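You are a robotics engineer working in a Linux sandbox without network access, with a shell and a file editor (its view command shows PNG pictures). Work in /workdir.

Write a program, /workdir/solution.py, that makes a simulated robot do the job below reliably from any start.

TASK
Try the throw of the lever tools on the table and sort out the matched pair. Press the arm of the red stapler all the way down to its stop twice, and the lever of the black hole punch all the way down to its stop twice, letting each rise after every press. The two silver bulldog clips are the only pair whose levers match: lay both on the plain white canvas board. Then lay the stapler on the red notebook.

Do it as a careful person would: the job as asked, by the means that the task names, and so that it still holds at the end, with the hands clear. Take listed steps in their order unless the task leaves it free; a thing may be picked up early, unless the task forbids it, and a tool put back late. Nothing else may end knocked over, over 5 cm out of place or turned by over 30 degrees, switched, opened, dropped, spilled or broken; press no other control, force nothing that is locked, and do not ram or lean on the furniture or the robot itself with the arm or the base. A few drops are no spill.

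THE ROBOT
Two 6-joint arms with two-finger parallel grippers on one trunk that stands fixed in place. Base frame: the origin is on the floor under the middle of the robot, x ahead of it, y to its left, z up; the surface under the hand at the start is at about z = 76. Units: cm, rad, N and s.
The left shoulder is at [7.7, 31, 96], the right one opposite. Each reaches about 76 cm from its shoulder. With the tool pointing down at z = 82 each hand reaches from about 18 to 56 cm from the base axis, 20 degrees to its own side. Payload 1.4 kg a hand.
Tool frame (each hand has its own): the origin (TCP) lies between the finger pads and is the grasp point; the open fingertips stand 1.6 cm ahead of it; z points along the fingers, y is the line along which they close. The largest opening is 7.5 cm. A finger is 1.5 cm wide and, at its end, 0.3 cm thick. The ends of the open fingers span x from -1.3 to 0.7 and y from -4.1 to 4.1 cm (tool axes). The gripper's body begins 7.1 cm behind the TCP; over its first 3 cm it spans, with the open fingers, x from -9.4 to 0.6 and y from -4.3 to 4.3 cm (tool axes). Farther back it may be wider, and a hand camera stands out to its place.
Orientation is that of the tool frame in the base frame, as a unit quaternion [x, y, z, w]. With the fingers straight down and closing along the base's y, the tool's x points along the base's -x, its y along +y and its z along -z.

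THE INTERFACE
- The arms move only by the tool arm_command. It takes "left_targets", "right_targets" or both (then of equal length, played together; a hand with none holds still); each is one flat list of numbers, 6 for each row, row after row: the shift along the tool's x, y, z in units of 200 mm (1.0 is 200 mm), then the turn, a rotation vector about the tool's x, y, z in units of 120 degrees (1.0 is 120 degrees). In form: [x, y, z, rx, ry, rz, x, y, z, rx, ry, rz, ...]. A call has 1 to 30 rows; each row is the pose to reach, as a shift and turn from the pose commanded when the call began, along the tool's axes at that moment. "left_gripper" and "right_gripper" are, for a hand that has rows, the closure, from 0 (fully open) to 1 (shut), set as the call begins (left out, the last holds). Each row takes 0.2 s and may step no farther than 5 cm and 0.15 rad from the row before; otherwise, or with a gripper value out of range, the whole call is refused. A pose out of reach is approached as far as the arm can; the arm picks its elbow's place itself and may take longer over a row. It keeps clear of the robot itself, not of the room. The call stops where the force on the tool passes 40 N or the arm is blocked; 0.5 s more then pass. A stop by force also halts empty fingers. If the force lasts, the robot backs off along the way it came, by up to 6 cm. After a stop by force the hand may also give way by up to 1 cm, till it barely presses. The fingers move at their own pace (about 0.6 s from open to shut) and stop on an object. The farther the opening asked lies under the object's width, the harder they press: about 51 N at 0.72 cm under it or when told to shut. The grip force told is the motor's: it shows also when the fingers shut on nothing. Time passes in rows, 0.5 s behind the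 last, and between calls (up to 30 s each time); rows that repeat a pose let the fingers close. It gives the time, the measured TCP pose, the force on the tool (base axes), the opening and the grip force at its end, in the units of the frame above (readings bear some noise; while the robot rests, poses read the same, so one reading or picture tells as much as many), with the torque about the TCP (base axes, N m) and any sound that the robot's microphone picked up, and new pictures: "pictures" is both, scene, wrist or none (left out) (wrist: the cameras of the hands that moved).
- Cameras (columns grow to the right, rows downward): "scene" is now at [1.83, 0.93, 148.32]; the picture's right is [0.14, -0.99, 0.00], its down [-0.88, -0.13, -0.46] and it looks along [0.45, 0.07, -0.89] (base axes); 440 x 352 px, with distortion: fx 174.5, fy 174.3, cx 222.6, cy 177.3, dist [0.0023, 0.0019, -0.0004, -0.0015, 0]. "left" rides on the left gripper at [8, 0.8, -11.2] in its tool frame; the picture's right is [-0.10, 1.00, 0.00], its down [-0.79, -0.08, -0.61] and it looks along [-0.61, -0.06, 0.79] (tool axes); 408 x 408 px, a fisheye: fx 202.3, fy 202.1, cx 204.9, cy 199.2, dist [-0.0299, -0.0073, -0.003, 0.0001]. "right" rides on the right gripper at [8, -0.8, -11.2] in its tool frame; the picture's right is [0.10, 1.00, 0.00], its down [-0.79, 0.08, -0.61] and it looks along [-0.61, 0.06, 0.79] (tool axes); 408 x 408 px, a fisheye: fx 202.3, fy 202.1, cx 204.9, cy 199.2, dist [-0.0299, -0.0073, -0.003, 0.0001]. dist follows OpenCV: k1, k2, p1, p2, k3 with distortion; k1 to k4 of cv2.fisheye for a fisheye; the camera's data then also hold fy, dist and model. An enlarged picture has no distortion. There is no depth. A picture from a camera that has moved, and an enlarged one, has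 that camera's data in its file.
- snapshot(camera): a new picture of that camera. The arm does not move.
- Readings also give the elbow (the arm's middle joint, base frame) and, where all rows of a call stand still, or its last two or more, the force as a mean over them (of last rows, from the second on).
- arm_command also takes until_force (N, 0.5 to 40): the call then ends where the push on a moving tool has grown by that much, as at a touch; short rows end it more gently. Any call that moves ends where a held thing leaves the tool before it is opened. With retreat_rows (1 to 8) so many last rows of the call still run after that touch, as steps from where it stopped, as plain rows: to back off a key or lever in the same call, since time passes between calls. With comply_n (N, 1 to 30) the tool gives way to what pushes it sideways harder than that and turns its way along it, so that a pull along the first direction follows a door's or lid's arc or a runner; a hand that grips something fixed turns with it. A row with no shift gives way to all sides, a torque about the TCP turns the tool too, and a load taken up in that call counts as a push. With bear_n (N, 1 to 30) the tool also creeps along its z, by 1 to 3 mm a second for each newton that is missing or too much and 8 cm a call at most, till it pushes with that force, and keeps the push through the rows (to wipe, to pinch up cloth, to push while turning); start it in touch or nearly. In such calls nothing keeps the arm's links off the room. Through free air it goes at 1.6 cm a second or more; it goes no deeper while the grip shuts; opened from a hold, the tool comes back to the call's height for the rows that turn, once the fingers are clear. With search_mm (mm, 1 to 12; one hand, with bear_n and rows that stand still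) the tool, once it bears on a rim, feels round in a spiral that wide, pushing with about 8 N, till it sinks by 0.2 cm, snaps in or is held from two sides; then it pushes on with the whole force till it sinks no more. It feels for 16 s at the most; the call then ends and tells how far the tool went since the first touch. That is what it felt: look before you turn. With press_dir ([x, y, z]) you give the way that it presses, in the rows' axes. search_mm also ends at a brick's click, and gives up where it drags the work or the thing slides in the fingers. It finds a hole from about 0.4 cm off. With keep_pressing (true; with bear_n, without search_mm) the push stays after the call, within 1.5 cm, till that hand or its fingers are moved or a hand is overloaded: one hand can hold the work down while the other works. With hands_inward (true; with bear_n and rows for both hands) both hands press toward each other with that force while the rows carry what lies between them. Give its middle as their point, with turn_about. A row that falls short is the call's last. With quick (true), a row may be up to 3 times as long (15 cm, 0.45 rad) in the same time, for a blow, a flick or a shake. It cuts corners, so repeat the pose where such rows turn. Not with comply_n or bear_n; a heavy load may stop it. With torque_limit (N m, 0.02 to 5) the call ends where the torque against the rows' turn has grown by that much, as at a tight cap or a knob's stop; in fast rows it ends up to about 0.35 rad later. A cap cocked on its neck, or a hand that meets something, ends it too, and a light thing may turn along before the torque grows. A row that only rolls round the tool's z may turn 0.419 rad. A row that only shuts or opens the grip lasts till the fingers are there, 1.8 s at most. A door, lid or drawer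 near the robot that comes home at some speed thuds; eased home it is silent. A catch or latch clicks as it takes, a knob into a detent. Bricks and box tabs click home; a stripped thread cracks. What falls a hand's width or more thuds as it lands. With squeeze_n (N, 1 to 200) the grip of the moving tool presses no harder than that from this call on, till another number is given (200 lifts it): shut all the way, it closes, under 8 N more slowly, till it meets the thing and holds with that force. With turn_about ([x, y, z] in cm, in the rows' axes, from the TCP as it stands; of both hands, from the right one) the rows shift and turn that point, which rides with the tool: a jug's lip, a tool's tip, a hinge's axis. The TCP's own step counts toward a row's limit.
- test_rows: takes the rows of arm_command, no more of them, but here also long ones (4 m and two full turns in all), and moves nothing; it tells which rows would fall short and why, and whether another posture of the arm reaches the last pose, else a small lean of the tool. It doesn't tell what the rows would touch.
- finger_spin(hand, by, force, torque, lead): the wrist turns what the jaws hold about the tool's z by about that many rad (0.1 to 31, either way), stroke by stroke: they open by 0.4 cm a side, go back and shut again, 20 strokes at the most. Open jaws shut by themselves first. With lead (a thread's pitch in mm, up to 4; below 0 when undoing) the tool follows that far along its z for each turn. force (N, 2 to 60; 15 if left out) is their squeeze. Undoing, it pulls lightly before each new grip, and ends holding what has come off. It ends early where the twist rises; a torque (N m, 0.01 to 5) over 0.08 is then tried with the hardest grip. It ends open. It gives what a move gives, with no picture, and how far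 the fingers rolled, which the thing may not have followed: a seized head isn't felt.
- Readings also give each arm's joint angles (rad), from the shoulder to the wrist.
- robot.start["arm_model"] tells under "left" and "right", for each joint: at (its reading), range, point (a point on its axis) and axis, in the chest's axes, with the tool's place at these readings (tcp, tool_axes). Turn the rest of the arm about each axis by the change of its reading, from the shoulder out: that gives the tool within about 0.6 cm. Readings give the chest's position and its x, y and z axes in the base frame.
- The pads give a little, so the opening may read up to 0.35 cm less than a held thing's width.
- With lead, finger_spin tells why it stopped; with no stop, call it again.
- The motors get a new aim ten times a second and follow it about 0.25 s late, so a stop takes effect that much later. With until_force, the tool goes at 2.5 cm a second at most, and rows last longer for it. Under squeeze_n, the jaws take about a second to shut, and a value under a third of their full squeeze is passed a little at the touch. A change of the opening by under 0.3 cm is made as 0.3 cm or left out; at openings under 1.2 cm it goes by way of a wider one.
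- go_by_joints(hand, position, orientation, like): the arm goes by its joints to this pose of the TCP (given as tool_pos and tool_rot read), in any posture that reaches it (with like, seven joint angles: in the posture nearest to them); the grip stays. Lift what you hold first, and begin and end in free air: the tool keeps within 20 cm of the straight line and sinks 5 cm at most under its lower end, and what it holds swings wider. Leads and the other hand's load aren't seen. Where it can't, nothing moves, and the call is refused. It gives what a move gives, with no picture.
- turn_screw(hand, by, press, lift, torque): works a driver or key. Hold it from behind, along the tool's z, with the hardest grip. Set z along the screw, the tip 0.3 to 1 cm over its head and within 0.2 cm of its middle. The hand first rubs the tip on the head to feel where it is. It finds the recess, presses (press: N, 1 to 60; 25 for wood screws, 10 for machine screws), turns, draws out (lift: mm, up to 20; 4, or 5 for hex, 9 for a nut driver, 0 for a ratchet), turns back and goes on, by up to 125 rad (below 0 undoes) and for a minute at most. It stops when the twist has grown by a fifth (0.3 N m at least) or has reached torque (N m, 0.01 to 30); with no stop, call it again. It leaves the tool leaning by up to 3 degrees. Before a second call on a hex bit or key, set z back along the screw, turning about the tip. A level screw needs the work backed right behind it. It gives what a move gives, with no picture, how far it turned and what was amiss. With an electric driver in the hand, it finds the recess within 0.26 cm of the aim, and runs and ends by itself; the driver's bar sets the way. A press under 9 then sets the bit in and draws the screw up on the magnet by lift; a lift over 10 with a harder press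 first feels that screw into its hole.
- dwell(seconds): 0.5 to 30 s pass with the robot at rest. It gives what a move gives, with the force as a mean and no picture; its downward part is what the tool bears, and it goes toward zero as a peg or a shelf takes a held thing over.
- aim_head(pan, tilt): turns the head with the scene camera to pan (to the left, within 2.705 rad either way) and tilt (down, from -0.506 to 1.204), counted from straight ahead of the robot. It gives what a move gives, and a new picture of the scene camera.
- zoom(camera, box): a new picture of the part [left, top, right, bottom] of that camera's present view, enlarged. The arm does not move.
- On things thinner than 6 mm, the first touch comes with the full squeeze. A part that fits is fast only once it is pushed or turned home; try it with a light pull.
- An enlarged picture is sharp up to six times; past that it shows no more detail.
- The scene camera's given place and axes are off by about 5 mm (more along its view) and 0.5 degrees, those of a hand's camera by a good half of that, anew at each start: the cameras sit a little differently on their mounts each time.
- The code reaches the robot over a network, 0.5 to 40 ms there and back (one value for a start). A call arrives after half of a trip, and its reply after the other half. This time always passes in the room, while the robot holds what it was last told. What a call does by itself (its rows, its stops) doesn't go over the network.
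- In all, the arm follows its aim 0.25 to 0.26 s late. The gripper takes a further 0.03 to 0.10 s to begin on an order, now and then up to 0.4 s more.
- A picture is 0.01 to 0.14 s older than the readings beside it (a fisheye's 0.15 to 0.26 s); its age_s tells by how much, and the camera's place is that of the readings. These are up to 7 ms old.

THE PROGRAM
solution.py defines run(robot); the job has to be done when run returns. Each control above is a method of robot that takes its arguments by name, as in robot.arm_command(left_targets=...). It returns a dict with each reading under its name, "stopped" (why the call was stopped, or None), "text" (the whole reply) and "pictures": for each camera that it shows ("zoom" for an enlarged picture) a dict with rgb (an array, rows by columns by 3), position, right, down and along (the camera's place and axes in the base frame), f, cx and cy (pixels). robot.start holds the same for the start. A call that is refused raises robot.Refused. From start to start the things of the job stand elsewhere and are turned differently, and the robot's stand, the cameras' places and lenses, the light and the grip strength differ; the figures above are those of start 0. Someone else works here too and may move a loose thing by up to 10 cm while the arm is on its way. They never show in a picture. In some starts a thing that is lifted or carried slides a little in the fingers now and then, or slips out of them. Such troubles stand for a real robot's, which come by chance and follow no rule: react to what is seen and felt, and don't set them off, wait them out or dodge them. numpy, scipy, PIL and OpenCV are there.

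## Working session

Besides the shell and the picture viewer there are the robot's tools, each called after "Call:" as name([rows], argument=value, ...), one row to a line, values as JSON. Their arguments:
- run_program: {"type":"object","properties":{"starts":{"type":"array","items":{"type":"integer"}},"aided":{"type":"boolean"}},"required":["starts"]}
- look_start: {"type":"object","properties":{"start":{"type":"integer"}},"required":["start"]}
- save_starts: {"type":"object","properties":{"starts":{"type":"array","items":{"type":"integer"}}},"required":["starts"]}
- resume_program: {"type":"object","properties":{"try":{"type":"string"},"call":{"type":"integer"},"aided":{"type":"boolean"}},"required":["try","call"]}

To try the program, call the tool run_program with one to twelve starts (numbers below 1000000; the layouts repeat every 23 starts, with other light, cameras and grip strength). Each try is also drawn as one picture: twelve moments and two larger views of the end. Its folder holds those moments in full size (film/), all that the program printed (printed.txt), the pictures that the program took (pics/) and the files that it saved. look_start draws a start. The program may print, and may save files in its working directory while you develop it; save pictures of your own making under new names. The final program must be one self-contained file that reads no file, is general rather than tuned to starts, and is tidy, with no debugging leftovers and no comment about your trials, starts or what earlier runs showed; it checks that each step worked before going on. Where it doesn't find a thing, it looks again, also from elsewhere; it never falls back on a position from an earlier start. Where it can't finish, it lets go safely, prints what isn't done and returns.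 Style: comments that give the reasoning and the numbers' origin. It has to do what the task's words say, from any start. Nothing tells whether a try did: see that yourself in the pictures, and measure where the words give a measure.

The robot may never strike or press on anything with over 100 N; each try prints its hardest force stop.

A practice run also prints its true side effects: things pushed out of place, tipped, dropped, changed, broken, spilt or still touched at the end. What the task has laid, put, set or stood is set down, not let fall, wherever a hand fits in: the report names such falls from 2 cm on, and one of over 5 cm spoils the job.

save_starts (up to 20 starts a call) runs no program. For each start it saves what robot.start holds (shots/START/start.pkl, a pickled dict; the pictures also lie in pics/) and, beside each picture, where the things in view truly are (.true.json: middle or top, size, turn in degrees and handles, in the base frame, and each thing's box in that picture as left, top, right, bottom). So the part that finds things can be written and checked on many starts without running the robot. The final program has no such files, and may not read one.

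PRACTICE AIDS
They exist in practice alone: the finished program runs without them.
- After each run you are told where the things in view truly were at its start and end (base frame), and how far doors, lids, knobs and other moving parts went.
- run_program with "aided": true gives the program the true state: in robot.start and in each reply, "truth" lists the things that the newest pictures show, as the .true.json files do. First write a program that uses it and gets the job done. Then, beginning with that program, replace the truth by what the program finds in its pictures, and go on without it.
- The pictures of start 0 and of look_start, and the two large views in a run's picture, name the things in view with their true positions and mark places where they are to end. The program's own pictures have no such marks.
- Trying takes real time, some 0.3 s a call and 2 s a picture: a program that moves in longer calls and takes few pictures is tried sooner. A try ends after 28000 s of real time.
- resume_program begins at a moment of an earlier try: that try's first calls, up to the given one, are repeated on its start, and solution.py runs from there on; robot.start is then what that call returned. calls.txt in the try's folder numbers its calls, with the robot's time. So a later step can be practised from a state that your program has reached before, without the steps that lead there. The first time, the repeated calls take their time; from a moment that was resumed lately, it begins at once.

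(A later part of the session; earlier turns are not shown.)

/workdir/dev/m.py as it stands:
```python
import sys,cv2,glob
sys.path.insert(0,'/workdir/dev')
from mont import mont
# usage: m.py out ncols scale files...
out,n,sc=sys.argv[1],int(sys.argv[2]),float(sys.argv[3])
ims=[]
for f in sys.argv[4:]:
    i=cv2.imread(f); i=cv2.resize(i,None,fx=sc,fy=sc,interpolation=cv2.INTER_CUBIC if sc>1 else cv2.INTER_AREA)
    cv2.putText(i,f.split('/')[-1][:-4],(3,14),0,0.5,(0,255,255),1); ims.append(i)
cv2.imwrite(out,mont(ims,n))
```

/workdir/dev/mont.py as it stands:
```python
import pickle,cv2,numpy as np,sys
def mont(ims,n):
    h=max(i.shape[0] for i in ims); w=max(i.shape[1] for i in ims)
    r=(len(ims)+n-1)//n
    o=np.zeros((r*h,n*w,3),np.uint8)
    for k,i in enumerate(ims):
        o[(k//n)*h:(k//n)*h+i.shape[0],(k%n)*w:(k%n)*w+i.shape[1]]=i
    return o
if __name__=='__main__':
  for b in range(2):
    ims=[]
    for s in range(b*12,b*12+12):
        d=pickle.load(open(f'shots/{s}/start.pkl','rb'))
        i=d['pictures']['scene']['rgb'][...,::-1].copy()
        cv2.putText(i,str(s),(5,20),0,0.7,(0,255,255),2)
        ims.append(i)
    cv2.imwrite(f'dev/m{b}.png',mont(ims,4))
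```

Call:
run_program(starts=[39,34,32,26,27,35,41,57], aided=true)

```text
start 39: the program ran to its end; ended at 282 s after 176 calls; force stops 0; side effects: none; picture: runs/015_start39/film.png
truly, at the start (base frame, cm): stapler arm middle [46.5, 21.8, 80.1], turned to -0.0 degrees (shut 0.0, open 9.0); hole punch lever middle [46.9, -23.0, 81.8], turned to -0.0 degrees (shut 0.0, open 16.0); bulldog clip middle [32.4, -5.4, 76.8], turned -108.0 degrees; white canvas board middle [40.1, -1.5, 76.1], turned -179.0 degrees; bulldog clip middle [48.1, -12.3, 76.8], turned 100.0 degrees; stapler middle [46.4, 21.9, 77.6], turned -51.0 degrees; spare journal middle [63.8, -7.9, 76.7], turned 175.0 degrees; clip lever middle [32.1, -6.5, 77.3], turned to -31.0 degrees (shut -31.0, open 30.0); clip lever middle [47.9, -11.1, 77.3], turned to -31.0 degrees (shut -31.0, open 30.0); hole punch middle [48.0, -23.0, 78.0], turned -90.0 degrees
truly, at the end (base frame, cm): stapler arm middle [64.9, -5.8, 81.5], turned to -0.0 degrees (shut 0.0, open 9.0); hole punch lever middle [46.9, -23.0, 81.8], turned to -0.0 degrees (shut 0.0, open 16.0); bulldog clip middle [40.3, -4.7, 77.1], turned -89.0 degrees; white canvas board middle [40.0, -1.5, 76.1], turned -180.0 degrees; bulldog clip middle [40.2, 1.5, 77.1], turned 90.0 degrees; stapler middle [64.8, -5.7, 79.0], turned -49.0 degrees; spare journal middle [63.8, -7.9, 76.7], turned 175.0 degrees; hole punch middle [48.0, -23.0, 78.0], turned -90.0 degrees; clip lever middle [40.4, -5.9, 77.6], turned to -31.0 degrees (shut -31.0, open 30.0)
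truly, parts that move: stapler arm turns from 0 (shut) to 9 (open) degrees: -0 at the start, -0 to 9 on the way, -0 at the end; hole punch lever turns from 0 (shut) to 16 (open) degrees: -0 at the start, -0 to 16 on the way, -0 at the end; clip lever turns from -31 (shut) to 30 (open) degrees: -31 at the start, -31 to -31 on the way, -31 at the end; clip lever turns from -31 (shut) to 30 (open) degrees: -31 at the start, -31 to -31 on the way, -31 at the end; clip lever turns from -31 (shut) to 30 (open) degrees: -31 at the start, -31 to -31 on the way, -31 at the end; wide flat brush bristles turns from -45 (shut) to 45 (open) degrees: 0.1 at the start, 0.1 to 0.1 on the way, 0.1 at the end; clip lever turns from -31 (shut) to 30 (open) degrees: -31 at the start, -31 to -31 on the way, -31 at the end; clip lever turns from -31 (shut) to 30 (open) degrees: -31 at the start, -31 to -31 on the way, -31 at the end
Setback: the clip is not where it was
Setback: the clip is not where it was
Done: both levers pressed twice, both clips on the board, the stapler on the notebook.

start 34: the program ran to its end; ended at 326 s after 208 calls; force stops 0; side effects: none; picture: runs/015_start34/film.png
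truly, at the start (base frame, cm): stapler arm middle [37.0, 20.4, 80.2], turned to -0.0 degrees (shut 0.0, open 9.0); hole punch lever middle [36.9, -18.0, 81.8], turned to -0.0 degrees (shut 0.0, open 16.0); bulldog clip middle [21.2, 9.8, 76.8], turned 89.0 degrees; white canvas board middle [39.5, -0.1, 76.2], turned 0.0 degrees; bulldog clip middle [24.0, -16.9, 76.8], turned -2.0 degrees; stapler middle [36.9, 20.3, 77.7], turned 39.0 degrees; spare journal middle [57.3, -6.5, 76.7], turned 19.0 degrees; clip lever middle [25.2, -16.9, 77.3], turned to -31.0 degrees (shut -31.0, open 30.0); hole punch middle [38.0, -18.0, 78.0], turned -90.0 degrees; clip lever middle [21.2, 11.0, 77.3], turned to -31.0 degrees (shut -31.0, open 30.0); wide flat brush middle [54.7, -24.1, 76.7], turned 0.0 degrees; ribbon offcut middle [52.3, 27.1, 76.2], its own corners [[50.5, 28.8, 76.2], [52.8, 24.9, 76.2], [54.1, 25.5, 76.2], [51.8, 29.3, 76.2]], 100% lying open; large white paint tube middle [52.8, 66.6, 77.3], turned -91.0 degrees
truly, at the end (base frame, cm): stapler arm middle [58.1, -6.6, 81.5], turned to -0.0 degrees (shut 0.0, open 9.0); hole punch lever middle [37.0, -18.0, 81.8], turned to -0.0 degrees (shut 0.0, open 16.0); bulldog clip middle [39.4, 3.1, 77.2], turned 44.0 degrees; white canvas board middle [39.5, -0.1, 76.2], turned 0.0 degrees; bulldog clip middle [39.7, -3.4, 77.2], turned -90.0 degrees; stapler middle [58.1, -6.5, 79.0], turned -57.0 degrees; spare journal middle [57.3, -6.5, 76.7], turned 19.0 degrees; hole punch middle [38.0, -18.0, 78.0], turned -90.0 degrees; ribbon offcut middle [52.3, 27.1, 76.2], its own corners [[50.5, 28.8, 76.2], [52.8, 24.9, 76.2], [54.1, 25.5, 76.2], [51.8, 29.3, 76.2]], 100% lying open; large white paint tube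 middle [52.8, 66.6, 77.3], turned -91.0 degrees; wide flat brush middle [54.7, -24.1, 76.7], turned 0.0 degrees; white mixing dish middle [63.5, 47.0, 77.7], turned -90.0 degrees
truly, parts that move: stapler arm turns from 0 (shut) to 9 (open) degrees: -0 at the start, -0 to 9 on the way, -0 at the end; hole punch lever turns from 0 (shut) to 16 (open) degrees: -0 at the start, -0 to 16 on the way, -0 at the end; clip lever turns from -31 (shut) to 30 (open) degrees: -31 at the start, -31 to -31 on the way, -31 at the end; clip lever turns from -31 (shut) to 30 (open) degrees: -31 at the start, -31 to -31 on the way, -31 at the end; wide flat brush bristles turns from -45 (shut) to 45 (open) degrees: 0.1 at the start, 0.1 to 0.1 on the way, 0.1 at the end; clip lever turns from -31 (shut) to 30 (open) degrees: -31 at the start, -31 to -31 on the way, -31 at the end; clip lever turns from -31 (shut) to 30 (open) degrees: -31 at the start, -31 to -31 on the way, -31 at the end; clip lever turns from -31 (shut) to 30 (open) degrees: -31 at the start, -31 to -31 on the way, -31 at the end
Setback: the fingers didn't get the clip squarely
Setback: the fingers didn't get the clip squarely
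Setback: the right arm stopped: out of reach
Setback: the clip is not where it was
Done: both levers pressed twice, both clips on the board, the stapler on the notebook.

start 32: the program ran to its end; ended at 244 s after 157 calls; force stops 0; side effects: none; picture: runs/015_start32/film.png
truly, at the start (base frame, cm): stapler arm middle [45.7, 23.9, 80.2], turned to -0.0 degrees (shut 0.0, open 9.0); hole punch lever middle [46.9, -13.0, 81.8], turned to -0.0 degrees (shut 0.0, open 16.0); bulldog clip middle [37.9, 14.7, 76.8], turned 127.0 degrees; white canvas board middle [35.2, 5.0, 76.1], turned -24.0 degrees; bulldog clip middle [37.0, -7.2, 76.8], turned -12.0 degrees; stapler middle [45.6, 23.9, 77.6], turned -15.0 degrees; spare journal middle [70.1, 1.2, 76.7], turned 2.0 degrees; clip lever middle [38.2, -7.5, 77.3], turned to -31.0 degrees (shut -31.0, open 30.0); hole punch middle [48.0, -13.0, 78.0], turned -90.0 degrees; clip lever middle [37.2, 15.6, 77.3], turned to -31.0 degrees (shut -31.0, open 30.0)
truly, at the end (base frame, cm): stapler arm middle [70.2, 3.4, 81.5], turned to -0.0 degrees (shut 0.0, open 9.0); hole punch lever middle [47.0, -13.0, 81.8], turned to -0.0 degrees (shut 0.0, open 16.0); bulldog clip middle [35.8, 9.0, 77.1], turned 66.0 degrees; white canvas board middle [35.2, 5.0, 76.1], turned -24.0 degrees; bulldog clip middle [34.1, 3.0, 77.1], turned 67.0 degrees; stapler middle [70.1, 3.5, 79.0], turned -43.0 degrees; spare journal middle [70.1, 1.2, 76.7], turned 2.0 degrees; clip lever middle [36.3, 10.1, 77.6], turned to -31.0 degrees (shut -31.0, open 30.0); hole punch middle [48.0, -13.0, 78.0], turned -90.0 degrees; clip lever middle [34.5, 4.1, 77.6], turned to -31.0 degrees (shut -31.0,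 open 30.0)
truly, parts that move: stapler arm turns from 0 (shut) to 9 (open) degrees: -0 at the start, -0 to 9 on the way, -0 at the end; hole punch lever turns from 0 (shut) to 16 (open) degrees: -0 at the start, -0 to 16 on the way, -0 at the end; clip lever turns from -31 (shut) to 30 (open) degrees: -31 at the start, -31 to -31 on the way, -31 at the end; clip lever turns from -31 (shut) to 30 (open) degrees: -31 at the start, -31 to -31 on the way, -31 at the end; wide flat brush bristles turns from -45 (shut) to 45 (open) degrees: 0.1 at the start, 0.1 to 0.1 on the way, 0.1 at the end; clip lever turns from -31 (shut) to 30 (open) degrees: -31 at the start, -31 to -31 on the way, -31 at the end; clip lever turns from -31 (shut) to 30 (open) degrees: -31 at the start, -31 to -31 on the way, -31 at the end; clip lever turns from -31 (shut) to 30 (open) degrees: -31 at the start, -31 to -31 on the way, -31 at the end
Done: both levers pressed twice, both clips on the board, the stapler on the notebook.

start 26: the program ran to its end; ended at 280 s after 162 calls; force stops 0; side effects: none; picture: runs/015_start26/film.png
truly, at the start (base frame, cm): stapler arm middle [40.7, 23.8, 80.1], turned to -0.0 degrees (shut 0.0, open 9.0); hole punch lever middle [41.9, -23.0, 81.8], turned to -0.0 degrees (shut 0.0, open 16.0); bulldog clip middle [26.9, -3.7, 76.8], turned 151.0 degrees; white canvas board middle [37.4, -4.9, 76.1], turned 94.0 degrees; bulldog clip middle [31.4, -17.3, 76.8], turned -34.0 degrees; stapler middle [40.6, 23.7, 77.6], turned 67.0 degrees; spare journal middle [60.1, -5.6, 76.7], turned -4.0 degrees; clip lever middle [32.4, -18.0, 77.3], turned to -31.0 degrees (shut -31.0, open 30.0); clip lever middle [25.9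, -3.1, 77.3], turned to -31.0 degrees (shut -31.0, open 30.0); hole punch middle [43.0, -23.0, 78.0], turned -90.0 degrees; wide flat brush middle [59.7, -29.1, 76.7], turned 0.0 degrees; large white paint tube middle [57.8, 61.6, 77.3], turned -91.0 degrees; ribbon offcut middle [57.3, 22.1, 76.2], its own corners [[55.5, 23.8, 76.2], [57.8, 19.9, 76.2], [59.1, 20.5, 76.2], [56.8, 24.3, 76.2]], 100% lying open
truly, at the end (base frame, cm): stapler arm middle [60.0, -5.2, 81.5], turned to -0.0 degrees (shut 0.0, open 9.0); hole punch lever middle [42.0, -23.0, 81.8], turned to -0.0 degrees (shut 0.0, open 16.0); bulldog clip middle [34.0, -5.0, 77.1], turned -174.0 degrees; white canvas board middle [37.4, -4.9, 76.1], turned 95.0 degrees; bulldog clip middle [40.8, -4.5, 77.1], turned 6.0 degrees; stapler middle [59.9, -5.3, 79.0], turned 72.0 degrees; spare journal middle [60.1, -5.6, 76.7], turned -4.0 degrees; hole punch middle [43.0, -23.0, 78.0], turned -90.0 degrees; ribbon offcut middle [57.3, 22.1, 76.2], its own corners [[55.5, 23.8, 76.2], [57.8, 19.9, 76.2], [59.1, 20.5, 76.2], [56.8, 24.3, 76.2]], 100% lying open; large white paint tube middle [57.8, 61.6, 77.3], turned -91.0 degrees; clip lever middle [32.9, -5.2, 77.6], turned to -31.0 degrees (shut -31.0, open 30.0)
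truly, parts that move: stapler arm turns from 0 (shut) to 9 (open) degrees: -0 at the start, -0 to 9 on the way, -0 at the end; hole punch lever turns from 0 (shut) to 16 (open) degrees: -0 at the start, -0 to 16 on the way, -0 at the end; clip lever turns from -31 (shut) to 30 (open) degrees: -31 at the start, -31 to -31 on the way, -31 at the end; clip lever turns from -31 (shut) to 30 (open) degrees: -31 at the start, -31 to -31 on the way, -31 at the end; clip lever turns from -31 (shut) to 30 (open) degrees: -31 at the start, -31 to -31 on the way, -31 at the end; wide flat brush bristles turns from -45 (shut) to 45 (open) degrees: 0.1 at the start, 0.1 to 0.1 on the way, 0.1 at the end; clip lever turns from -31 (shut) to 30 (open) degrees: -31 at the start, -31 to -31 on the way, -31 at the end; clip lever turns from -31 (shut) to 30 (open) degrees: -31 at the start, -31 to -31 on the way, -31 at the end
Done: both levers pressed twice, both clips on the board, the stapler on the notebook.

start 27: the program ran to its end; ended at 246 s after 150 calls; force stops 0; side effects: none; picture: runs/015_start27/film.png
truly, at the start (base frame, cm): stapler arm middle [37.1, 18.8, 80.1], turned to -0.0 degrees (shut 0.0, open 9.0); hole punch lever middle [41.9, -23.0, 81.8], turned to -0.0 degrees (shut 0.0, open 16.0); bulldog clip middle [42.8, 2.0, 76.8], turned -27.0 degrees; white canvas board middle [38.0, -6.4, 76.1], turned -111.0 degrees; bulldog clip middle [30.9, -15.3, 76.8], turned -136.0 degrees; stapler middle [37.2, 18.7, 77.6], turned 113.0 degrees; spare journal middle [64.2, -11.4, 76.7], turned -164.0 degrees; clip lever middle [30.1, -16.2, 77.3], turned to -31.0 degrees (shut -31.0, open 30.0); hole punch middle [43.0, -23.0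, 78.0], turned -90.0 degrees; clip lever middle [43.8, 1.5, 77.3], turned to -31.0 degrees (shut -31.0, open 30.0); wide flat brush middle [59.7, -29.1, 76.7], turned 0.0 degrees; large white paint tube middle [57.8, 61.6, 77.3], turned -91.0 degrees; ribbon offcut middle [57.3, 22.1, 76.2], its own corners [[55.5, 23.8, 76.2], [57.8, 19.9, 76.2], [59.1, 20.5, 76.2], [56.8, 24.3, 76.2]], 100% lying open
truly, at the end (base frame, cm): stapler arm middle [63.3, -11.0, 81.5], turned to -0.0 degrees (shut 0.0, open 9.0); hole punch lever middle [42.0, -23.0, 81.8], turned to -0.0 degrees (shut 0.0, open 16.0); bulldog clip middle [35.3, -5.2, 77.1], turned -20.0 degrees; white canvas board middle [38.0, -6.4, 76.1], turned -111.0 degrees; bulldog clip middle [41.0, -7.5, 77.1], turned 159.0 degrees; stapler middle [63.4, -11.1, 79.0], turned 136.0 degrees; spare journal middle [64.2, -11.4, 76.7], turned -164.0 degrees; hole punch middle [43.0, -23.0, 78.0], turned -90.0 degrees; ribbon offcut middle [57.3, 22.1, 76.2], its own corners [[55.5, 23.8, 76.2], [57.8, 19.9, 76.2], [59.1, 20.5, 76.2], [56.8, 24.3, 76.2]], 100% lying open; large white paint tube middle [57.8, 61.6, 77.3], turned -91.0 degrees; clip lever middle [39.9, -7.0, 77.6], turned to -31.0 degrees (shut -31.0, open 30.0); clip lever middle [36.4, -5.6, 77.6], turned to -31.0 degrees (shut -31.0, open 30.0)
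truly, parts that move: stapler arm turns from 0 (shut) to 9 (open) degrees: -0 at the start, -0 to 9 on the way, -0 at the end; hole punch lever turns from 0 (shut) to 16 (open) degrees: -0 at the start, -0 to 16 on the way, -0 at the end; clip lever turns from -31 (shut) to 30 (open) degrees: -31 at the start, -31 to -31 on the way, -31 at the end; clip lever turns from -31 (shut) to 30 (open) degrees: -31 at the start, -31 to -31 on the way, -31 at the end; clip lever turns from -31 (shut) to 30 (open) degrees: -31 at the start, -31 to -31 on the way, -31 at the end; wide flat brush bristles turns from -45 (shut) to 45 (open) degrees: 0.1 at the start, 0.1 to 0.1 on the way, 0.1 at the end; clip lever turns from -31 (shut) to 30 (open) degrees: -31 at the start, -31 to -31 on the way, -31 at the end; clip lever turns from -31 (shut) to 30 (open) degrees: -31 at the start, -31 to -31 on the way, -31 at the end
Done: both levers pressed twice, both clips on the board, the stapler on the notebook.

start 35: the program ran to its end; ended at 246 s after 159 calls; force stops 0; side effects: none; picture: runs/015_start35/film.png
truly, at the start (base frame, cm): stapler arm middle [45.6, 28.7, 80.2], turned to -0.0 degrees (shut 0.0, open 9.0); hole punch lever middle [46.9, -13.0, 81.8], turned to -0.0 degrees (shut 0.0, open 16.0); bulldog clip middle [35.9, 10.7, 76.8], turned 163.0 degrees; white canvas board middle [43.4, 3.2, 76.1], turned 98.0 degrees; bulldog clip middle [34.7, -13.2, 76.8], turned -175.0 degrees; stapler middle [45.5, 28.7, 77.6], turned 4.0 degrees; spare journal middle [64.9, 3.2, 76.7], turned -175.0 degrees; clip lever middle [33.5, -13.3, 77.3], turned to -31.0 degrees (shut -31.0, open 30.0); clip lever middle [34.8, 11.0, 77.3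], turned to -31.0 degrees (shut -31.0, open 30.0); hole punch middle [48.0, -13.0, 78.0], turned -90.0 degrees; ribbon offcut middle [62.3, 32.1, 76.2], its own corners [[60.5, 33.8, 76.2], [62.8, 30.0, 76.2], [64.1, 30.5, 76.2], [61.8, 34.3, 76.2]], 100% lying open
truly, at the end (base frame, cm): stapler arm middle [64.1, 3.1, 81.5], turned to -0.0 degrees (shut 0.0, open 9.0); hole punch lever middle [47.0, -13.0, 81.8], turned to -0.0 degrees (shut 0.0, open 16.0); bulldog clip middle [40.6, 2.6, 77.1], turned -172.0 degrees; white canvas board middle [43.4, 3.2, 76.1], turned 98.0 degrees; bulldog clip middle [45.9, 3.8, 77.1], turned -170.0 degrees; stapler middle [64.0, 3.2, 79.0], turned -56.0 degrees; spare journal middle [64.9, 3.2, 76.7], turned -175.0 degrees; hole punch middle [48.0, -13.0, 78.0], turned -90.0 degrees; ribbon offcut middle [62.3, 32.1, 76.2], its own corners [[60.5, 33.8, 76.2], [62.8, 30.0, 76.2], [64.1, 30.5, 76.2], [61.8, 34.3, 76.2]], 100% lying open
truly, parts that move: stapler arm turns from 0 (shut) to 9 (open) degrees: -0 at the start, -0 to 9 on the way, -0 at the end; hole punch lever turns from 0 (shut) to 16 (open) degrees: -0 at the start, -0 to 16 on the way, -0 at the end; clip lever turns from -31 (shut) to 30 (open) degrees: -31 at the start, -31 to -31 on the way, -31 at the end; clip lever turns from -31 (shut) to 30 (open) degrees: -31 at the start, -31 to -31 on the way, -31 at the end; wide flat brush bristles turns from -45 (shut) to 45 (open) degrees: 0.1 at the start, 0.1 to 0.1 on the way, 0.1 at the end; clip lever turns from -31 (shut) to 30 (open) degrees: -31 at the start, -31 to -31 on the way, -31 at the end; clip lever turns from -31 (shut) to 30 (open) degrees: -31 at the start, -31 to -31 on the way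, -31 at the end; clip lever turns from -31 (shut) to 30 (open) degrees: -31 at the start, -31 to -31 on the way, -31 at the end
Done: both levers pressed twice, both clips on the board, the stapler on the notebook.

start 41: the program ran to its end; ended at 282 s after 180 calls; force stops 0; side effects: none; picture: runs/015_start41/film.png
truly, at the start (base frame, cm): stapler arm middle [39.3, 26.2, 80.1], turned to -0.0 degrees (shut 0.0, open 9.0); hole punch lever middle [46.9, -13.0, 81.8], turned to -0.0 degrees (shut 0.0, open 16.0); bulldog clip middle [30.8, 21.8, 76.8], turned 44.0 degrees; white canvas board middle [36.2, 9.9, 76.1], turned -58.0 degrees; bulldog clip middle [33.8, -3.9, 76.8], turned 160.0 degrees; stapler middle [39.3, 26.1, 77.6], turned 77.0 degrees; spare journal middle [70.4, 3.5, 76.7], turned 176.0 degrees; clip lever middle [32.7, -3.5, 77.3], turned to -31.0 degrees (shut -31.0, open 30.0); clip lever middle [31.7, 22.6, 77.3], turned to -31.0 degrees (shut -31.0, open 30.0); hole punch middle [48.0, -13.0, 78.0], turned -90.0 degrees; ribbon offcut middle [62.3, 32.1, 76.2], its own corners [[60.5, 33.8, 76.2], [62.9, 29.9, 76.2], [64.1, 30.4, 76.2], [61.8, 34.3, 76.2]], 100% lying open
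truly, at the end (base frame, cm): stapler arm middle [70.8, 4.8, 81.5], turned to -0.0 degrees (shut 0.0, open 9.0); hole punch lever middle [47.0, -13.0, 81.8], turned to -0.0 degrees (shut 0.0, open 16.0); bulldog clip middle [33.3, 8.0, 77.1], turned 32.0 degrees; white canvas board middle [36.2, 9.9, 76.1], turned -58.0 degrees; bulldog clip middle [38.6, 11.7, 77.1], turned -148.0 degrees; stapler middle [70.9, 4.7, 79.0], turned 132.0 degrees; spare journal middle [70.4, 3.5, 76.7], turned 176.0 degrees; clip lever middle [37.6, 11.0, 77.6], turned to -31.0 degrees (shut -31.0, open 30.0); clip lever middle [34.3, 8.6, 77.6], turned to -31.0 degrees (shut -31.0, open 30.0); hole punch middle [48.1, -13.0, 78.0], turned -90.0 degrees; ribbon offcut middle [62.3, 32.1, 76.2], its own corners [[60.5, 33.8, 76.2], [62.9, 29.9, 76.2], [64.1, 30.4, 76.2], [61.8, 34.3, 76.2]], 100% lying open
truly, parts that move: stapler arm turns from 0 (shut) to 9 (open) degrees: -0 at the start, -0 to 9 on the way, -0 at the end; hole punch lever turns from 0 (shut) to 16 (open) degrees: -0 at the start, -0 to 16 on the way, -0 at the end; clip lever turns from -31 (shut) to 30 (open) degrees: -31 at the start, -31 to -31 on the way, -31 at the end; clip lever turns from -31 (shut) to 30 (open) degrees: -31 at the start, -31 to -31 on the way, -31 at the end; wide flat brush bristles turns from -45 (shut) to 45 (open) degrees: 0.1 at the start, 0.1 to 0.1 on the way, 0.1 at the end; clip lever turns from -31 (shut) to 30 (open) degrees: -31 at the start, -31 to -31 on the way, -31 at the end; clip lever turns from -31 (shut) to 30 (open) degrees: -31 at the start, -31 to -31 on the way, -31 at the end; clip lever turns from -31 (shut) to 30 (open) degrees: -31 at the start, -31 to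 -31 on the way, -31 at the end
Done: both levers pressed twice, both clips on the board, the stapler on the notebook.

start 57: the program ran to its end; ended at 281 s after 205 calls; force stops 0; side effects: none; picture: runs/015_start57/film.png
truly, at the start (base frame, cm): stapler arm middle [37.0, 20.4, 80.2], turned to -0.0 degrees (shut 0.0, open 9.0); hole punch lever middle [36.9, -18.0, 81.8], turned to -0.0 degrees (shut 0.0, open 16.0); bulldog clip middle [21.2, 9.8, 76.8], turned 89.0 degrees; white canvas board middle [39.5, -0.1, 76.2], turned 0.0 degrees; bulldog clip middle [24.0, -16.9, 76.8], turned -2.0 degrees; stapler middle [36.9, 20.3, 77.7], turned 39.0 degrees; spare journal middle [57.3, -6.5, 76.7], turned 19.0 degrees; clip lever middle [25.2, -16.9, 77.3], turned to -31.0 degrees (shut -31.0, open 30.0); hole punch middle [38.0, -18.0, 78.0], turned -90.0 degrees; clip lever middle [21.2, 11.0, 77.3], turned to -31.0 degrees (shut -31.0, open 30.0); ribbon offcut middle [52.3, 27.1, 76.2], its own corners [[50.5, 28.8, 76.2], [52.8, 24.9, 76.2], [54.1, 25.5, 76.2], [51.8, 29.3, 76.2]], 100% lying open; wide flat brush middle [54.7, -24.1, 76.7], turned 0.0 degrees; large pink paint tube middle [63.2, 18.7, 77.4], turned -82.0 degrees; large peach paint tube middle [63.6, 24.0, 77.4], turned -90.0 degrees; tube cap middle [69.3, 15.8, 77.9], turned 100.0 degrees
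truly, at the end (base frame, cm): stapler arm middle [37.0, 20.4, 80.2], turned to -0.0 degrees (shut 0.0, open 9.0); hole punch lever middle [36.9, -18.0, 81.8], turned to -0.0 degrees (shut 0.0, open 16.0); bulldog clip middle [20.2, 9.9, 76.8], turned 85.0 degrees; white canvas board middle [39.5, -0.1, 76.2], turned 0.0 degrees; bulldog clip middle [39.7, -3.2, 77.2], turned 90.0 degrees; stapler middle [36.9, 20.3, 77.7], turned 39.0 degrees; spare journal middle [57.3, -6.5, 76.7], turned 19.0 degrees; hole punch middle [38.0, -18.0, 78.0], turned -90.0 degrees; clip lever middle [20.3, 11.1, 77.3], turned to -31.0 degrees (shut -31.0, open 30.0); ribbon offcut middle [52.3, 27.1, 76.2], its own corners [[50.5, 28.8, 76.2], [52.8, 24.9, 76.2], [54.1, 25.5, 76.2], [51.8, 29.3, 76.2]], 100% lying open; wide flat brush middle [54.7, -24.1, 76.7], turned 0.0 degrees; large white paint tube middle [52.8, 66.6, 77.3], turned -91.0 degrees; white mixing dish middle [63.5, 47.0, 77.7], turned -90.0 degrees
truly, parts that move: stapler arm turns from 0 (shut) to 9 (open) degrees: -0 at the start, -0 to 9 on the way, -0 at the end; hole punch lever turns from 0 (shut) to 16 (open) degrees: -0 at the start, -0 to 16 on the way, -0 at the end; clip lever turns from -31 (shut) to 30 (open) degrees: -31 at the start, -31 to -31 on the way, -31 at the end; clip lever turns from -31 (shut) to 30 (open) degrees: -31 at the start, -31 to -31 on the way, -31 at the end; wide flat brush bristles turns from -45 (shut) to 45 (open) degrees: 0.1 at the start, 0.1 to 0.1 on the way, 0.1 at the end; clip lever turns from -31 (shut) to 30 (open) degrees: -31 at the start, -31 to -31 on the way, -31 at the end; clip lever turns from -31 (shut) to 30 (open) degrees: -31 at the start, -31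 to -31 on the way, -31 at the end; clip lever turns from -31 (shut) to 30 (open) degrees: -31 at the start, -31 to -31 on the way, -31 at the end
Setback: the left arm stopped: out of reach
Setback: the left arm stopped: out of reach
Setback: the left arm stopped: out of reach
Setback: the fingers didn't get the clip squarely
Setback: no hand can bring the clip to the board
Setback: no hand can bring the clip to the board
Setback: no hand can bring the clip to the board
Setback: no hand can bring the clip to the board
Setback: no hand can bring the clip to the board
Setback: no hand can bring the clip to the board
Setback: no hand can bring the clip to the board
Setback: no hand can bring the clip to the board
Setback: no hand can bring the clip to the board
Setback: no hand can bring the clip to the board
Setback: no hand can bring the clip to the board
Not done: 1 of 2 clips seen on the board; the stapler was not seen on the notebook
```

```bash
cd /workdir; python3 dev/s.py '015_*' | cut -c1-500
```

```text
015_start26 st0.85 P14N/1.8t st0.85 P16N/1.8t ho0.89 P25N/2.2t ho0.87 P29N/2.3t 
   69:cl c0.7r t0 cl0.65 w4.98 bo0.68 
   93:cl c1.8r t0.3 cl0.7 w4.98 bo0.79 
   119:st c2.6r t0.8 st0.74 w3.5 no0.76(1.0)
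015_start27 st0.86 P14N/1.7t st0.87 P14N/1.7t ho0.84 P26N/2.1t ho0.85 P26N/2.2t 
   68:cl c0.7l t0.15 cl0.59 w4.96 bo0.85 
   93:cl c3.2r t0.45 cl0.81 w4.96 bo0.84 
   121:st c4.2l t0.87 st0.7(0.4) w3.5 no0.75(0.6)
015_start32 st0.88 P16N/1.8t st0.88 P15N/1.8t ho0.85 P24N/2.3t ho0.85 P25N/2.4t 
   75:cl c0.8l t0 cl0.58 w4.99 bo0.58 
   99:cl c1.2r t0.3 cl0.53 w4.98 bo0.86 
   125:st c6.2l t0.87 st0.56 w3.54 no0.78(0.4)
015_start34 st0.82 P19N/1.5t st0.82 P19N/1.5t ho0.91 P24N/2.1t ho0.91 P23N/2.1t 
   68:cl c8.5lR t0 cl0.73 <73:None  ["left hand out of reach, approached as far as the arm can: row 4 (row 4: the arm would meet the robot's> w0.0 [77: the fingers didn't get the clip squarely] 
   86:cl c8.6lR t0.2 cl0.76 w0.0 [92: the fingers didn't get the clip squarely] 
   101:cl c7.4r t-0.2 cl0.64 <106:None  ["right hand out of reach, approached as far as the arm can: row 1 (row 1: the arm would meet the robot'> [106: the right arm stopped: out of reach] 
   115:cl c7.8l t-0.2 cl0.67 <119:None  ["left hand out of reach, approached as far as the arm can: row 4 (row 4: the arm would meet the robot's> <120:None  ["left hand out of reach, approached as far as the arm can: row 1 (row 1: the arm would meet the robot's> <121:None  ["left hand out of reach, approached as far as the arm can: row 1 (row 1: the arm would meet the robot's> <122:None  ["left hand out of reach, approached as far as the arm can: row 1 (row 1: the arm would meet the robot's> w4.
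   142:cl c1.9r t0.15 cl0.08 [144: the clip is not where it was] 
   152:cl c1.1l t0.15 cl0.7 w4.97 bo0.59 
   178:st c2.6l t0.72 st0.69 w3.51 NOREG no0.8(0.5)
015_start35 st0.88 P18N/1.6t st0.88 P19N/1.5t ho0.88 P25N/2.1t ho0.9 P25N/2.1t 
   74:cl c0.7l t0 cl0.73 w4.97 bo0.76 
   100:cl c6.4r t0.3 cl0.77 w4.97 bo0.85 
   133:st c3.2l t0.8 st0.54 w3.5 no0.78(0.5)
015_start39 st0.87 P17N/1.1t st0.87 P15N/1.1t ho0.85 P23N/1.6t ho0.86 P27N/1.6t 
   70:cl c0.7r t0 cl0.64 w4.96 bo0.7 
   94:cl c2.0r t0.3 NOREG cl0.03(1.6) [96: the clip is not where it was] 
   104:cl c3.5l t0.6 cl0.36(0.7) [106: the clip is not where it was] 
   114:cl c3.9r t0.15 cl0.59 w4.99 bo0.76 
   145:st c6.0l t0.87 st0.66(0.5) w3.51 NOREG no0.61(0.5)
015_start41 st0.8 P18N/1.8t st0.8 P15N/1.7t ho0.87 P24N/2.1t ho0.87 P25N/2.1t 
   71:cl c2.1l t-0.2 cl0.76 w4.7 bo0.96 
   96:cl c1.9l t0.15 cl0.76 w4.97 bo0.84 
   119:st c14.6r t0.8 
   120:st c6.8l t0 st0.79 w3.51 
   148:st c6.9l t0.87 st0.73(0.4) w3.46 no0.79(0.4)
015_start57 st0.83 P17N/1.8t st0.82 P17N/1.8t ho0.88 P23N/2.2t ho0.88 P29N/2.2t 
   72:cl c7.7lR t0 cl0.71 <76:None  ["left hand out of reach, approached as far as the arm can: row 3 (row 3: the arm would meet the robot's> [76: the left arm stopped: out of reach] 
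   85:cl c9.2lR t0.2 cl0.76 <89:None  ["left hand out of reach, approached as far as the arm can: row 3 (row 3: the arm would meet the robot's> [89: the left arm stopped: out of reach] 
   97:cl c1.7r t0.15 cl0.68 w4.95 NOREG bo0.76(0.4) 
   124:cl c8.5lR t0.2 cl0.76 <128:None  ["left hand out of reach, approached as far as the arm can: row 3 (row 3: the arm would meet the robot's> [128: the left arm stopped: out of reach] 
   137:cl c10.1lR t0 
   138:cl c10.1lR t0 cl0.69 <143:None  ["left hand out of reach, approached as far as the arm can: row 4 (row 4: the arm would meet the robot's> <144:None  ["left hand out of reach, approached as far as the arm can: row 1 (row 1: the arm would meet the robot's> <145:None  ["left hand out of reach, approached as far as the arm can: row 1 (row 1: the arm would meet the robot's> <146:None  ["left hand out of reach, approached as far as the arm can: row 1 (row 1: the arm would meet the robot's> w0.0
```

```bash
cd /workdir; grep -v " fit " runs/015_start34/log.txt | awk '($1>=86 && $1<=92) || ($1>=115 && $1<=124)' | sed 's/hand out of reach, approached as far as the arm can//' | cut -c1-260; sed -n 88,94p runs/015_start34/calls.txt | cut -c1-150; grep -h "mount" runs/015_start39/log.txt; grep -v " fit " runs/015_start39/log.txt | awk '($1>=93 && $1<=116)' | grep -v move | cut -c1-250
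```

```text
86 test_rows every row is in reach
86 plan clip 8.594674858717958 left 1.7 3.141592653589793 [-0.6   0.    2.85] 0.2 3.3 [39.72 -2.55  7.86] [[21.4, 13.9, 81.9, -1.6, 0.2], [30.6, 5.6, 81.9, -1.6, 0.2], [39.7, -2.7, 81.9, -1.6, 0.2]]
87 move left 145.2 [21.4  14.59 88.5  -1.57  0.2 ] err [ 0.6   0.17 -0.15] F [-1.6, 3.3, -1.0] w 3.24 None  []
88 move left 146.7 [21.4  14.24 84.17 -1.57  0.2 ] err [ 0.51  0.03 -0.05] F [0.1, 0.8, 1.5] w 3.24 None  []
88 register left [ 0.05  0.17 -0.03 -0.07  0.05  0.29]
88 confirm clip 0.76 [ 0.1   0.1  -0.04]
89 move left 148.9 [21.5  14.15 81.87 -1.61  0.2 ] err [0.01 0.17 0.06] F [-0.2, -0.5, 2.3] w 3.24 None  []
90 move left 150.4 [21.5  13.97 79.67 -1.61  0.2 ] err [0.18 0.12 0.04] F [-0.2, 0.9, 1.5] w 3.24 None  []
91 move left 152.0 [21.5  13.97 79.67 -1.61  0.2 ] err [ 0.18  0.07 -0.01] F [0.6, 0.2, 0.9] w 0.0 None  []
91 gripped 0.0
92 move left 153.7 [21.5  13.97 79.67 -1.61  0.2 ] err [ 0.1   0.05 -0.05] F [-1.5, 1.4, 1.1] w 3.29 None  []
92 SETBACK the fingers didn't get the clip squarely
115 test_rows every row is in reach
115 plan clip 7.7571829650384885 left 5.1 3.141592653589793 [0.8        0.         1.28670928] -0.2 6.699999999999999 [39.7   3.85  7.07] [[20.7, 18.3, 80.5, -0.7, -0.2], [30.5, 11.4, 80.5, -1.5, -0.2], [40.3, 4.5, 80.5, -2.4, -0.2]]
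116 move left 190.8 [21.28 17.71 88.5  -0.74 -0.2 ] err [ 0.3   0.49 -0.34] F [-4.7, 5.4, -0.4] w 6.7 None  []
117 move left 192.5 [20.94 18.02 82.83 -0.74 -0.2 ] err [ 0.42  0.38 -0.41] F [-1.3, -0.8, 1.8] w 6.7 None  []
117 register left [-0.17  0.09 -0.19 -0.69 -0.44 -0.3 ]
117 confirm clip 0.67 [-0.01  0.14 -0.08]
118 move left 194.3 [20.84 18.33 80.53 -0.82 -0.2 ] err [-0.08  0.19  0.09] F [0.4, 0.2, 1.2] w 6.7 None  []
119 move left 195.7 [20.71 18.46 78.33 -0.82 -0.2 ] err [-0.07 -0.07  0.55] F [0.1, 0.5, 2.8] w 6.7 None  ["left : row 4 (row 4: the arm would meet the robot's body; short by 0.5 cm and 0.0 rad)"]
120 move left 196.4 [20.71 18.46 78.33 -0.82 -0.2 ] err [-0.07 -0.07  0.55] F [-0.3, -0.3, 1.3] w 6.7 None  ["left : row 1 (row 1: the arm would meet the robot's body; short by 0.9 cm and 0.017 rad)"]
121 move left 197.1 [20.71 18.46 78.33 -0.82 -0.2 ] err [-0.08 -0.07  0.55] F [-0.3, 0.4, 2.6] w 6.7 None  ["left : row 1 (row 1: the arm would meet the robot's body; short by 0.9 cm and 0.017 rad)"]
122 move left 197.9 [20.71 18.46 78.33 -0.82 -0.2 ] err [-0.08 -0.07  0.55] F [-0.2, -0.4, 2.2] w 6.7 None  ["left : row 1 (row 1: the arm would meet the robot's body; short by 0.9 cm and 0.017 rad)"]
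123 move left 199.2 [20.63 18.39 78.88 -0.81 -0.2 ] err [-0.07  0.05 -0.11] F [0.7, 0.4, 1.6] w 4.97 None  []
123 gripped 4.97
124 move left 200.4 [20.71 18.46 80.53 -0.82 -0.2 ] err [-0.06 -0.03 -0.35] F [-0.1, 0.5, -2.2] w 4.97 None  []
88 146.7 s arm_command
89 148.9 s arm_command
90 150.4 s arm_command
91 152.0 s arm_command
92 153.7 s arm_command
93 155.3 s arm_command
94 160.6 s arm_command
8 mount [ 0.49  0.04 -0.57]
10 mount [ 0.19 -0.3  -0.16]
93 things {'notebook': [[64.93, -7.27, -0.08]], 'board': [[41.13, -0.88, 3.14]], 'hole punch': [[49.33, -22.77, 0.0]], 'stapler': [[47.77, 22.87, 5.39]], 'clip': [[41.38, -4.07, 4.69], [49.42, -11.9, 1.75]]}
94 test_rows every row is in reach
94 plan clip 1.9982268401106382 right 5.1 0 [0.8       0.        1.3687221] 0.3 7.5 [41.13  2.22  7.86] [[49.4, -11.7, 80.4, 1.7, 0.3], [48.7, -2.6, 80.4, 1.7, 0.3], [41.1, 2.4, 80.4, 1.6, 0.3]]
96 register right None
96 confirm clip 0.03 [0.78 1.36 0.12]
96 SETBACK the clip is not where it was
103 things {'notebook': [[64.93, -7.27, -0.08]], 'board': [[41.13, -0.88, 3.14]], 'hole punch': [[49.33, -22.77, 0.0]], 'stapler': [[47.77, 22.87, 5.39]], 'clip': [[41.38, -4.07, 4.69], [41.65, -12.29, 1.32]]}
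104 test_rows every row is in reach
104 plan clip 3.4864807224157 left 5.1 3.141592653589793 [0.8        0.         1.55984384] 0.6 7.5 [41.13  2.22  7.86] [[42.0, -10.7, 82.7, -1.8, 0.6], [49.6, -2.9, 82.7, -1.7, 0.6], [41.1, 3.8, 82.7, -1.6, 0.6]]
106 register left [ 1.07  0.27 -1.04  0.51  1.94 -0.42]
106 confirm clip 0.36 [-0.44 -0.51  0.31]
106 SETBACK the clip is not where it was
113 things {'notebook': [[64.93, -7.27, -0.08]], 'board': [[41.13, -0.88, 3.14]], 'hole punch': [[49.33, -22.77, 0.0]], 'stapler': [[47.77, 22.87, 5.39]], 'clip': [[41.38, -4.07, 4.69], [41.65, -12.29, 1.32]]}
114 test_rows every row is in reach
114 plan clip 3.9185602351326136 right 5.1 0 [0.8        0.         1.24270078] 0.15 7.5 [41.13  2.22  7.86] [[41.7, -11.9, 82.7, 1.3, 0.2], [49.4, -4.3, 82.7, 1.4, 0.2], [41.1, 2.6, 82.7, 1.6, 0.2]]
116 register right [ 0.06 -0.36 -0.12  0.57  0.6  -0.31]
116 confirm clip 0.59 [0.12 0.07 0.  ]
```

```bash
cd /workdir; ls runs/015_start39/v*; python3 dev/m.py dev/a.png 3 0.8 runs/015_start39/v096.jpg runs/015_start39/v106.jpg runs/015_start39/v116.jpg
```

```text
runs/015_start39/v007.jpg
runs/015_start39/v015.jpg
runs/015_start39/v023.jpg
runs/015_start39/v037.jpg
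runs/015_start39/v041.jpg
runs/015_start39/v052.jpg
runs/015_start39/v069.jpg
runs/015_start39/v072.jpg
runs/015_start39/v077.jpg
runs/015_start39/v093.jpg
runs/015_start39/v096.jpg
runs/015_start39/v103.jpg
runs/015_start39/v106.jpg
runs/015_start39/v113.jpg
runs/015_start39/v116.jpg
runs/015_start39/v122.jpg
runs/015_start39/v144.jpg
runs/015_start39/v147.jpg
runs/015_start39/v155.jpg
runs/015_start39/v176.jpg
```

View /workdir/dev/a.png

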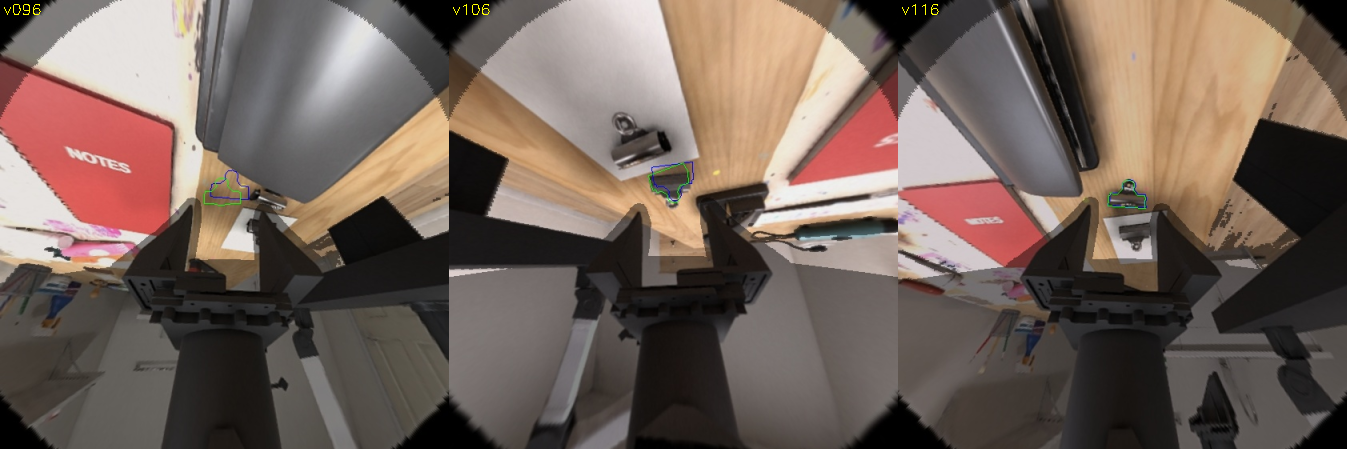

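```bash
cd /workdir; cat > solution.py <<'E'
import numpy as np, cv2
def run(robot):
    ims=[]
    def shot():
        z=robot.zoom(camera="left",box=[155,135,255,235])["pictures"]["zoom"]["rgb"]
        ims.append(cv2.resize(z[...,::-1],(400,400)))
    shot()
    for w in (2.6,2.0,1.6,1.2,0.0):
        r=robot.arm_command(left_targets=[0.]*6*5,left_gripper=1-w/7.5,squeeze_n=6)
        print(w,r['left_grip_width'],r['left_finger_force'],r['left_ft_force']); shot()
    cv2.imwrite('pinch.png',np.vstack([np.hstack(ims[:3]),np.hstack(ims[3:])]))
E
```

```text
(no output)
```

Call:
resume_program(try="015_start34", call=90, aided=true)

```text
start 34: the program ran to its end; ended at 159 s after 11 calls; force stops 0; side effects: spare clip jaw is still touched; picture: runs/016_start34/film.png
truly, at the start (base frame, cm): stapler arm middle [37.0, 20.4, 80.2], turned to -0.0 degrees (shut 0.0, open 9.0); hole punch lever middle [36.9, -18.0, 81.8], turned to -0.0 degrees (shut 0.0, open 16.0); bulldog clip middle [21.2, 9.8, 76.8], turned 89.0 degrees; white canvas board middle [39.5, -0.1, 76.2], turned 0.0 degrees; bulldog clip middle [24.0, -16.9, 76.8], turned -2.0 degrees; stapler middle [36.9, 20.3, 77.7], turned 39.0 degrees; spare journal middle [57.3, -6.5, 76.7], turned 19.0 degrees; clip lever middle [25.2, -16.9, 77.3], turned to -31.0 degrees (shut -31.0, open 30.0); hole punch middle [38.0, -18.0, 78.0], turned -90.0 degrees; clip lever middle [21.2, 11.0, 77.3], turned to -31.0 degrees (shut -31.0, open 30.0); wide flat brush middle [54.7, -24.1, 76.7], turned 0.0 degrees; ribbon offcut middle [52.3, 27.1, 76.2], its own corners [[50.5, 28.8, 76.2], [52.8, 24.9, 76.2], [54.1, 25.5, 76.2], [51.8, 29.3, 76.2]], 100% lying open; large white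 paint tube middle [52.8, 66.6, 77.3], turned -91.0 degrees
truly, at the end (base frame, cm): stapler arm middle [37.0, 20.4, 80.2], turned to -0.0 degrees (shut 0.0, open 9.0); hole punch lever middle [37.0, -18.0, 81.8], turned to -0.0 degrees (shut 0.0, open 16.0); bulldog clip middle [21.6, 13.9, 76.8], turned 85.0 degrees; white canvas board middle [39.5, -0.1, 76.2], turned 0.0 degrees; bulldog clip middle [24.0, -16.9, 76.8], turned -2.0 degrees; stapler middle [36.9, 20.3, 77.7], turned 39.0 degrees; spare journal middle [57.3, -6.5, 76.7], turned 19.0 degrees; clip lever middle [21.7, 15.1, 77.3], turned to -31.0 degrees (shut -31.0, open 30.0); clip lever middle [25.2, -16.9, 77.3], turned to -31.0 degrees (shut -31.0, open 30.0); ribbon offcut middle [52.3, 27.1, 76.2], its own corners [[50.5, 28.8, 76.2], [52.8, 24.9, 76.2], [54.1, 25.5, 76.2], [51.8, 29.3, 76.2]], 100% lying open; hole punch middle [38.0, -18.0, 78.0], turned -90.0 degrees; wide flat brush middle [54.7, -24.1, 76.7], turned 0.0 degrees; large pink paint tube middle [63.2, 18.7, 77.4], turned -82.0 degrees; large peach paint tube middle [63.6, 24.0, 77.4], turned -90.0 degrees
truly, parts that move: stapler arm turns from 0 (shut) to 9 (open) degrees: -0 at the start, -0 to 9 on the way, -0 at the end; hole punch lever turns from 0 (shut) to 16 (open) degrees: -0 at the start, -0 to 16 on the way, -0 at the end; clip lever turns from -31 (shut) to 30 (open) degrees: -31 at the start, -31 to -31 on the way, -31 at the end; clip lever turns from -31 (shut) to 30 (open) degrees: -31 at the start, -31 to -31 on the way, -31 at the end; clip lever turns from -31 (shut) to 30 (open) degrees: -31 at the start, -31 to -31 on the way, -31 at the end; clip lever turns from -31 (shut) to 30 (open) degrees: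 -31 at the start, -31 to -31 on the way, -31 at the end; clip lever turns from -31 (shut) to 30 (open) degrees: -31 at the start, -31 to -31 on the way, -31 at the end; clip lever turns from -31 (shut) to 30 (open) degrees: -31 at the start, -31 to -31 on the way, -31 at the end
2.6 2.54 0.1 [0.0, 0.9, 1.1]
2.0 2.16 0.0 [-0.6, 2.3, 1.3]
1.6 1.89 6.8 [0.7, -0.2, 1.0]
1.2 1.89 6.5 [0.1, 0.9, 1.4]
0.0 1.89 6.8 [0.2, 0.6, 0.6]
```

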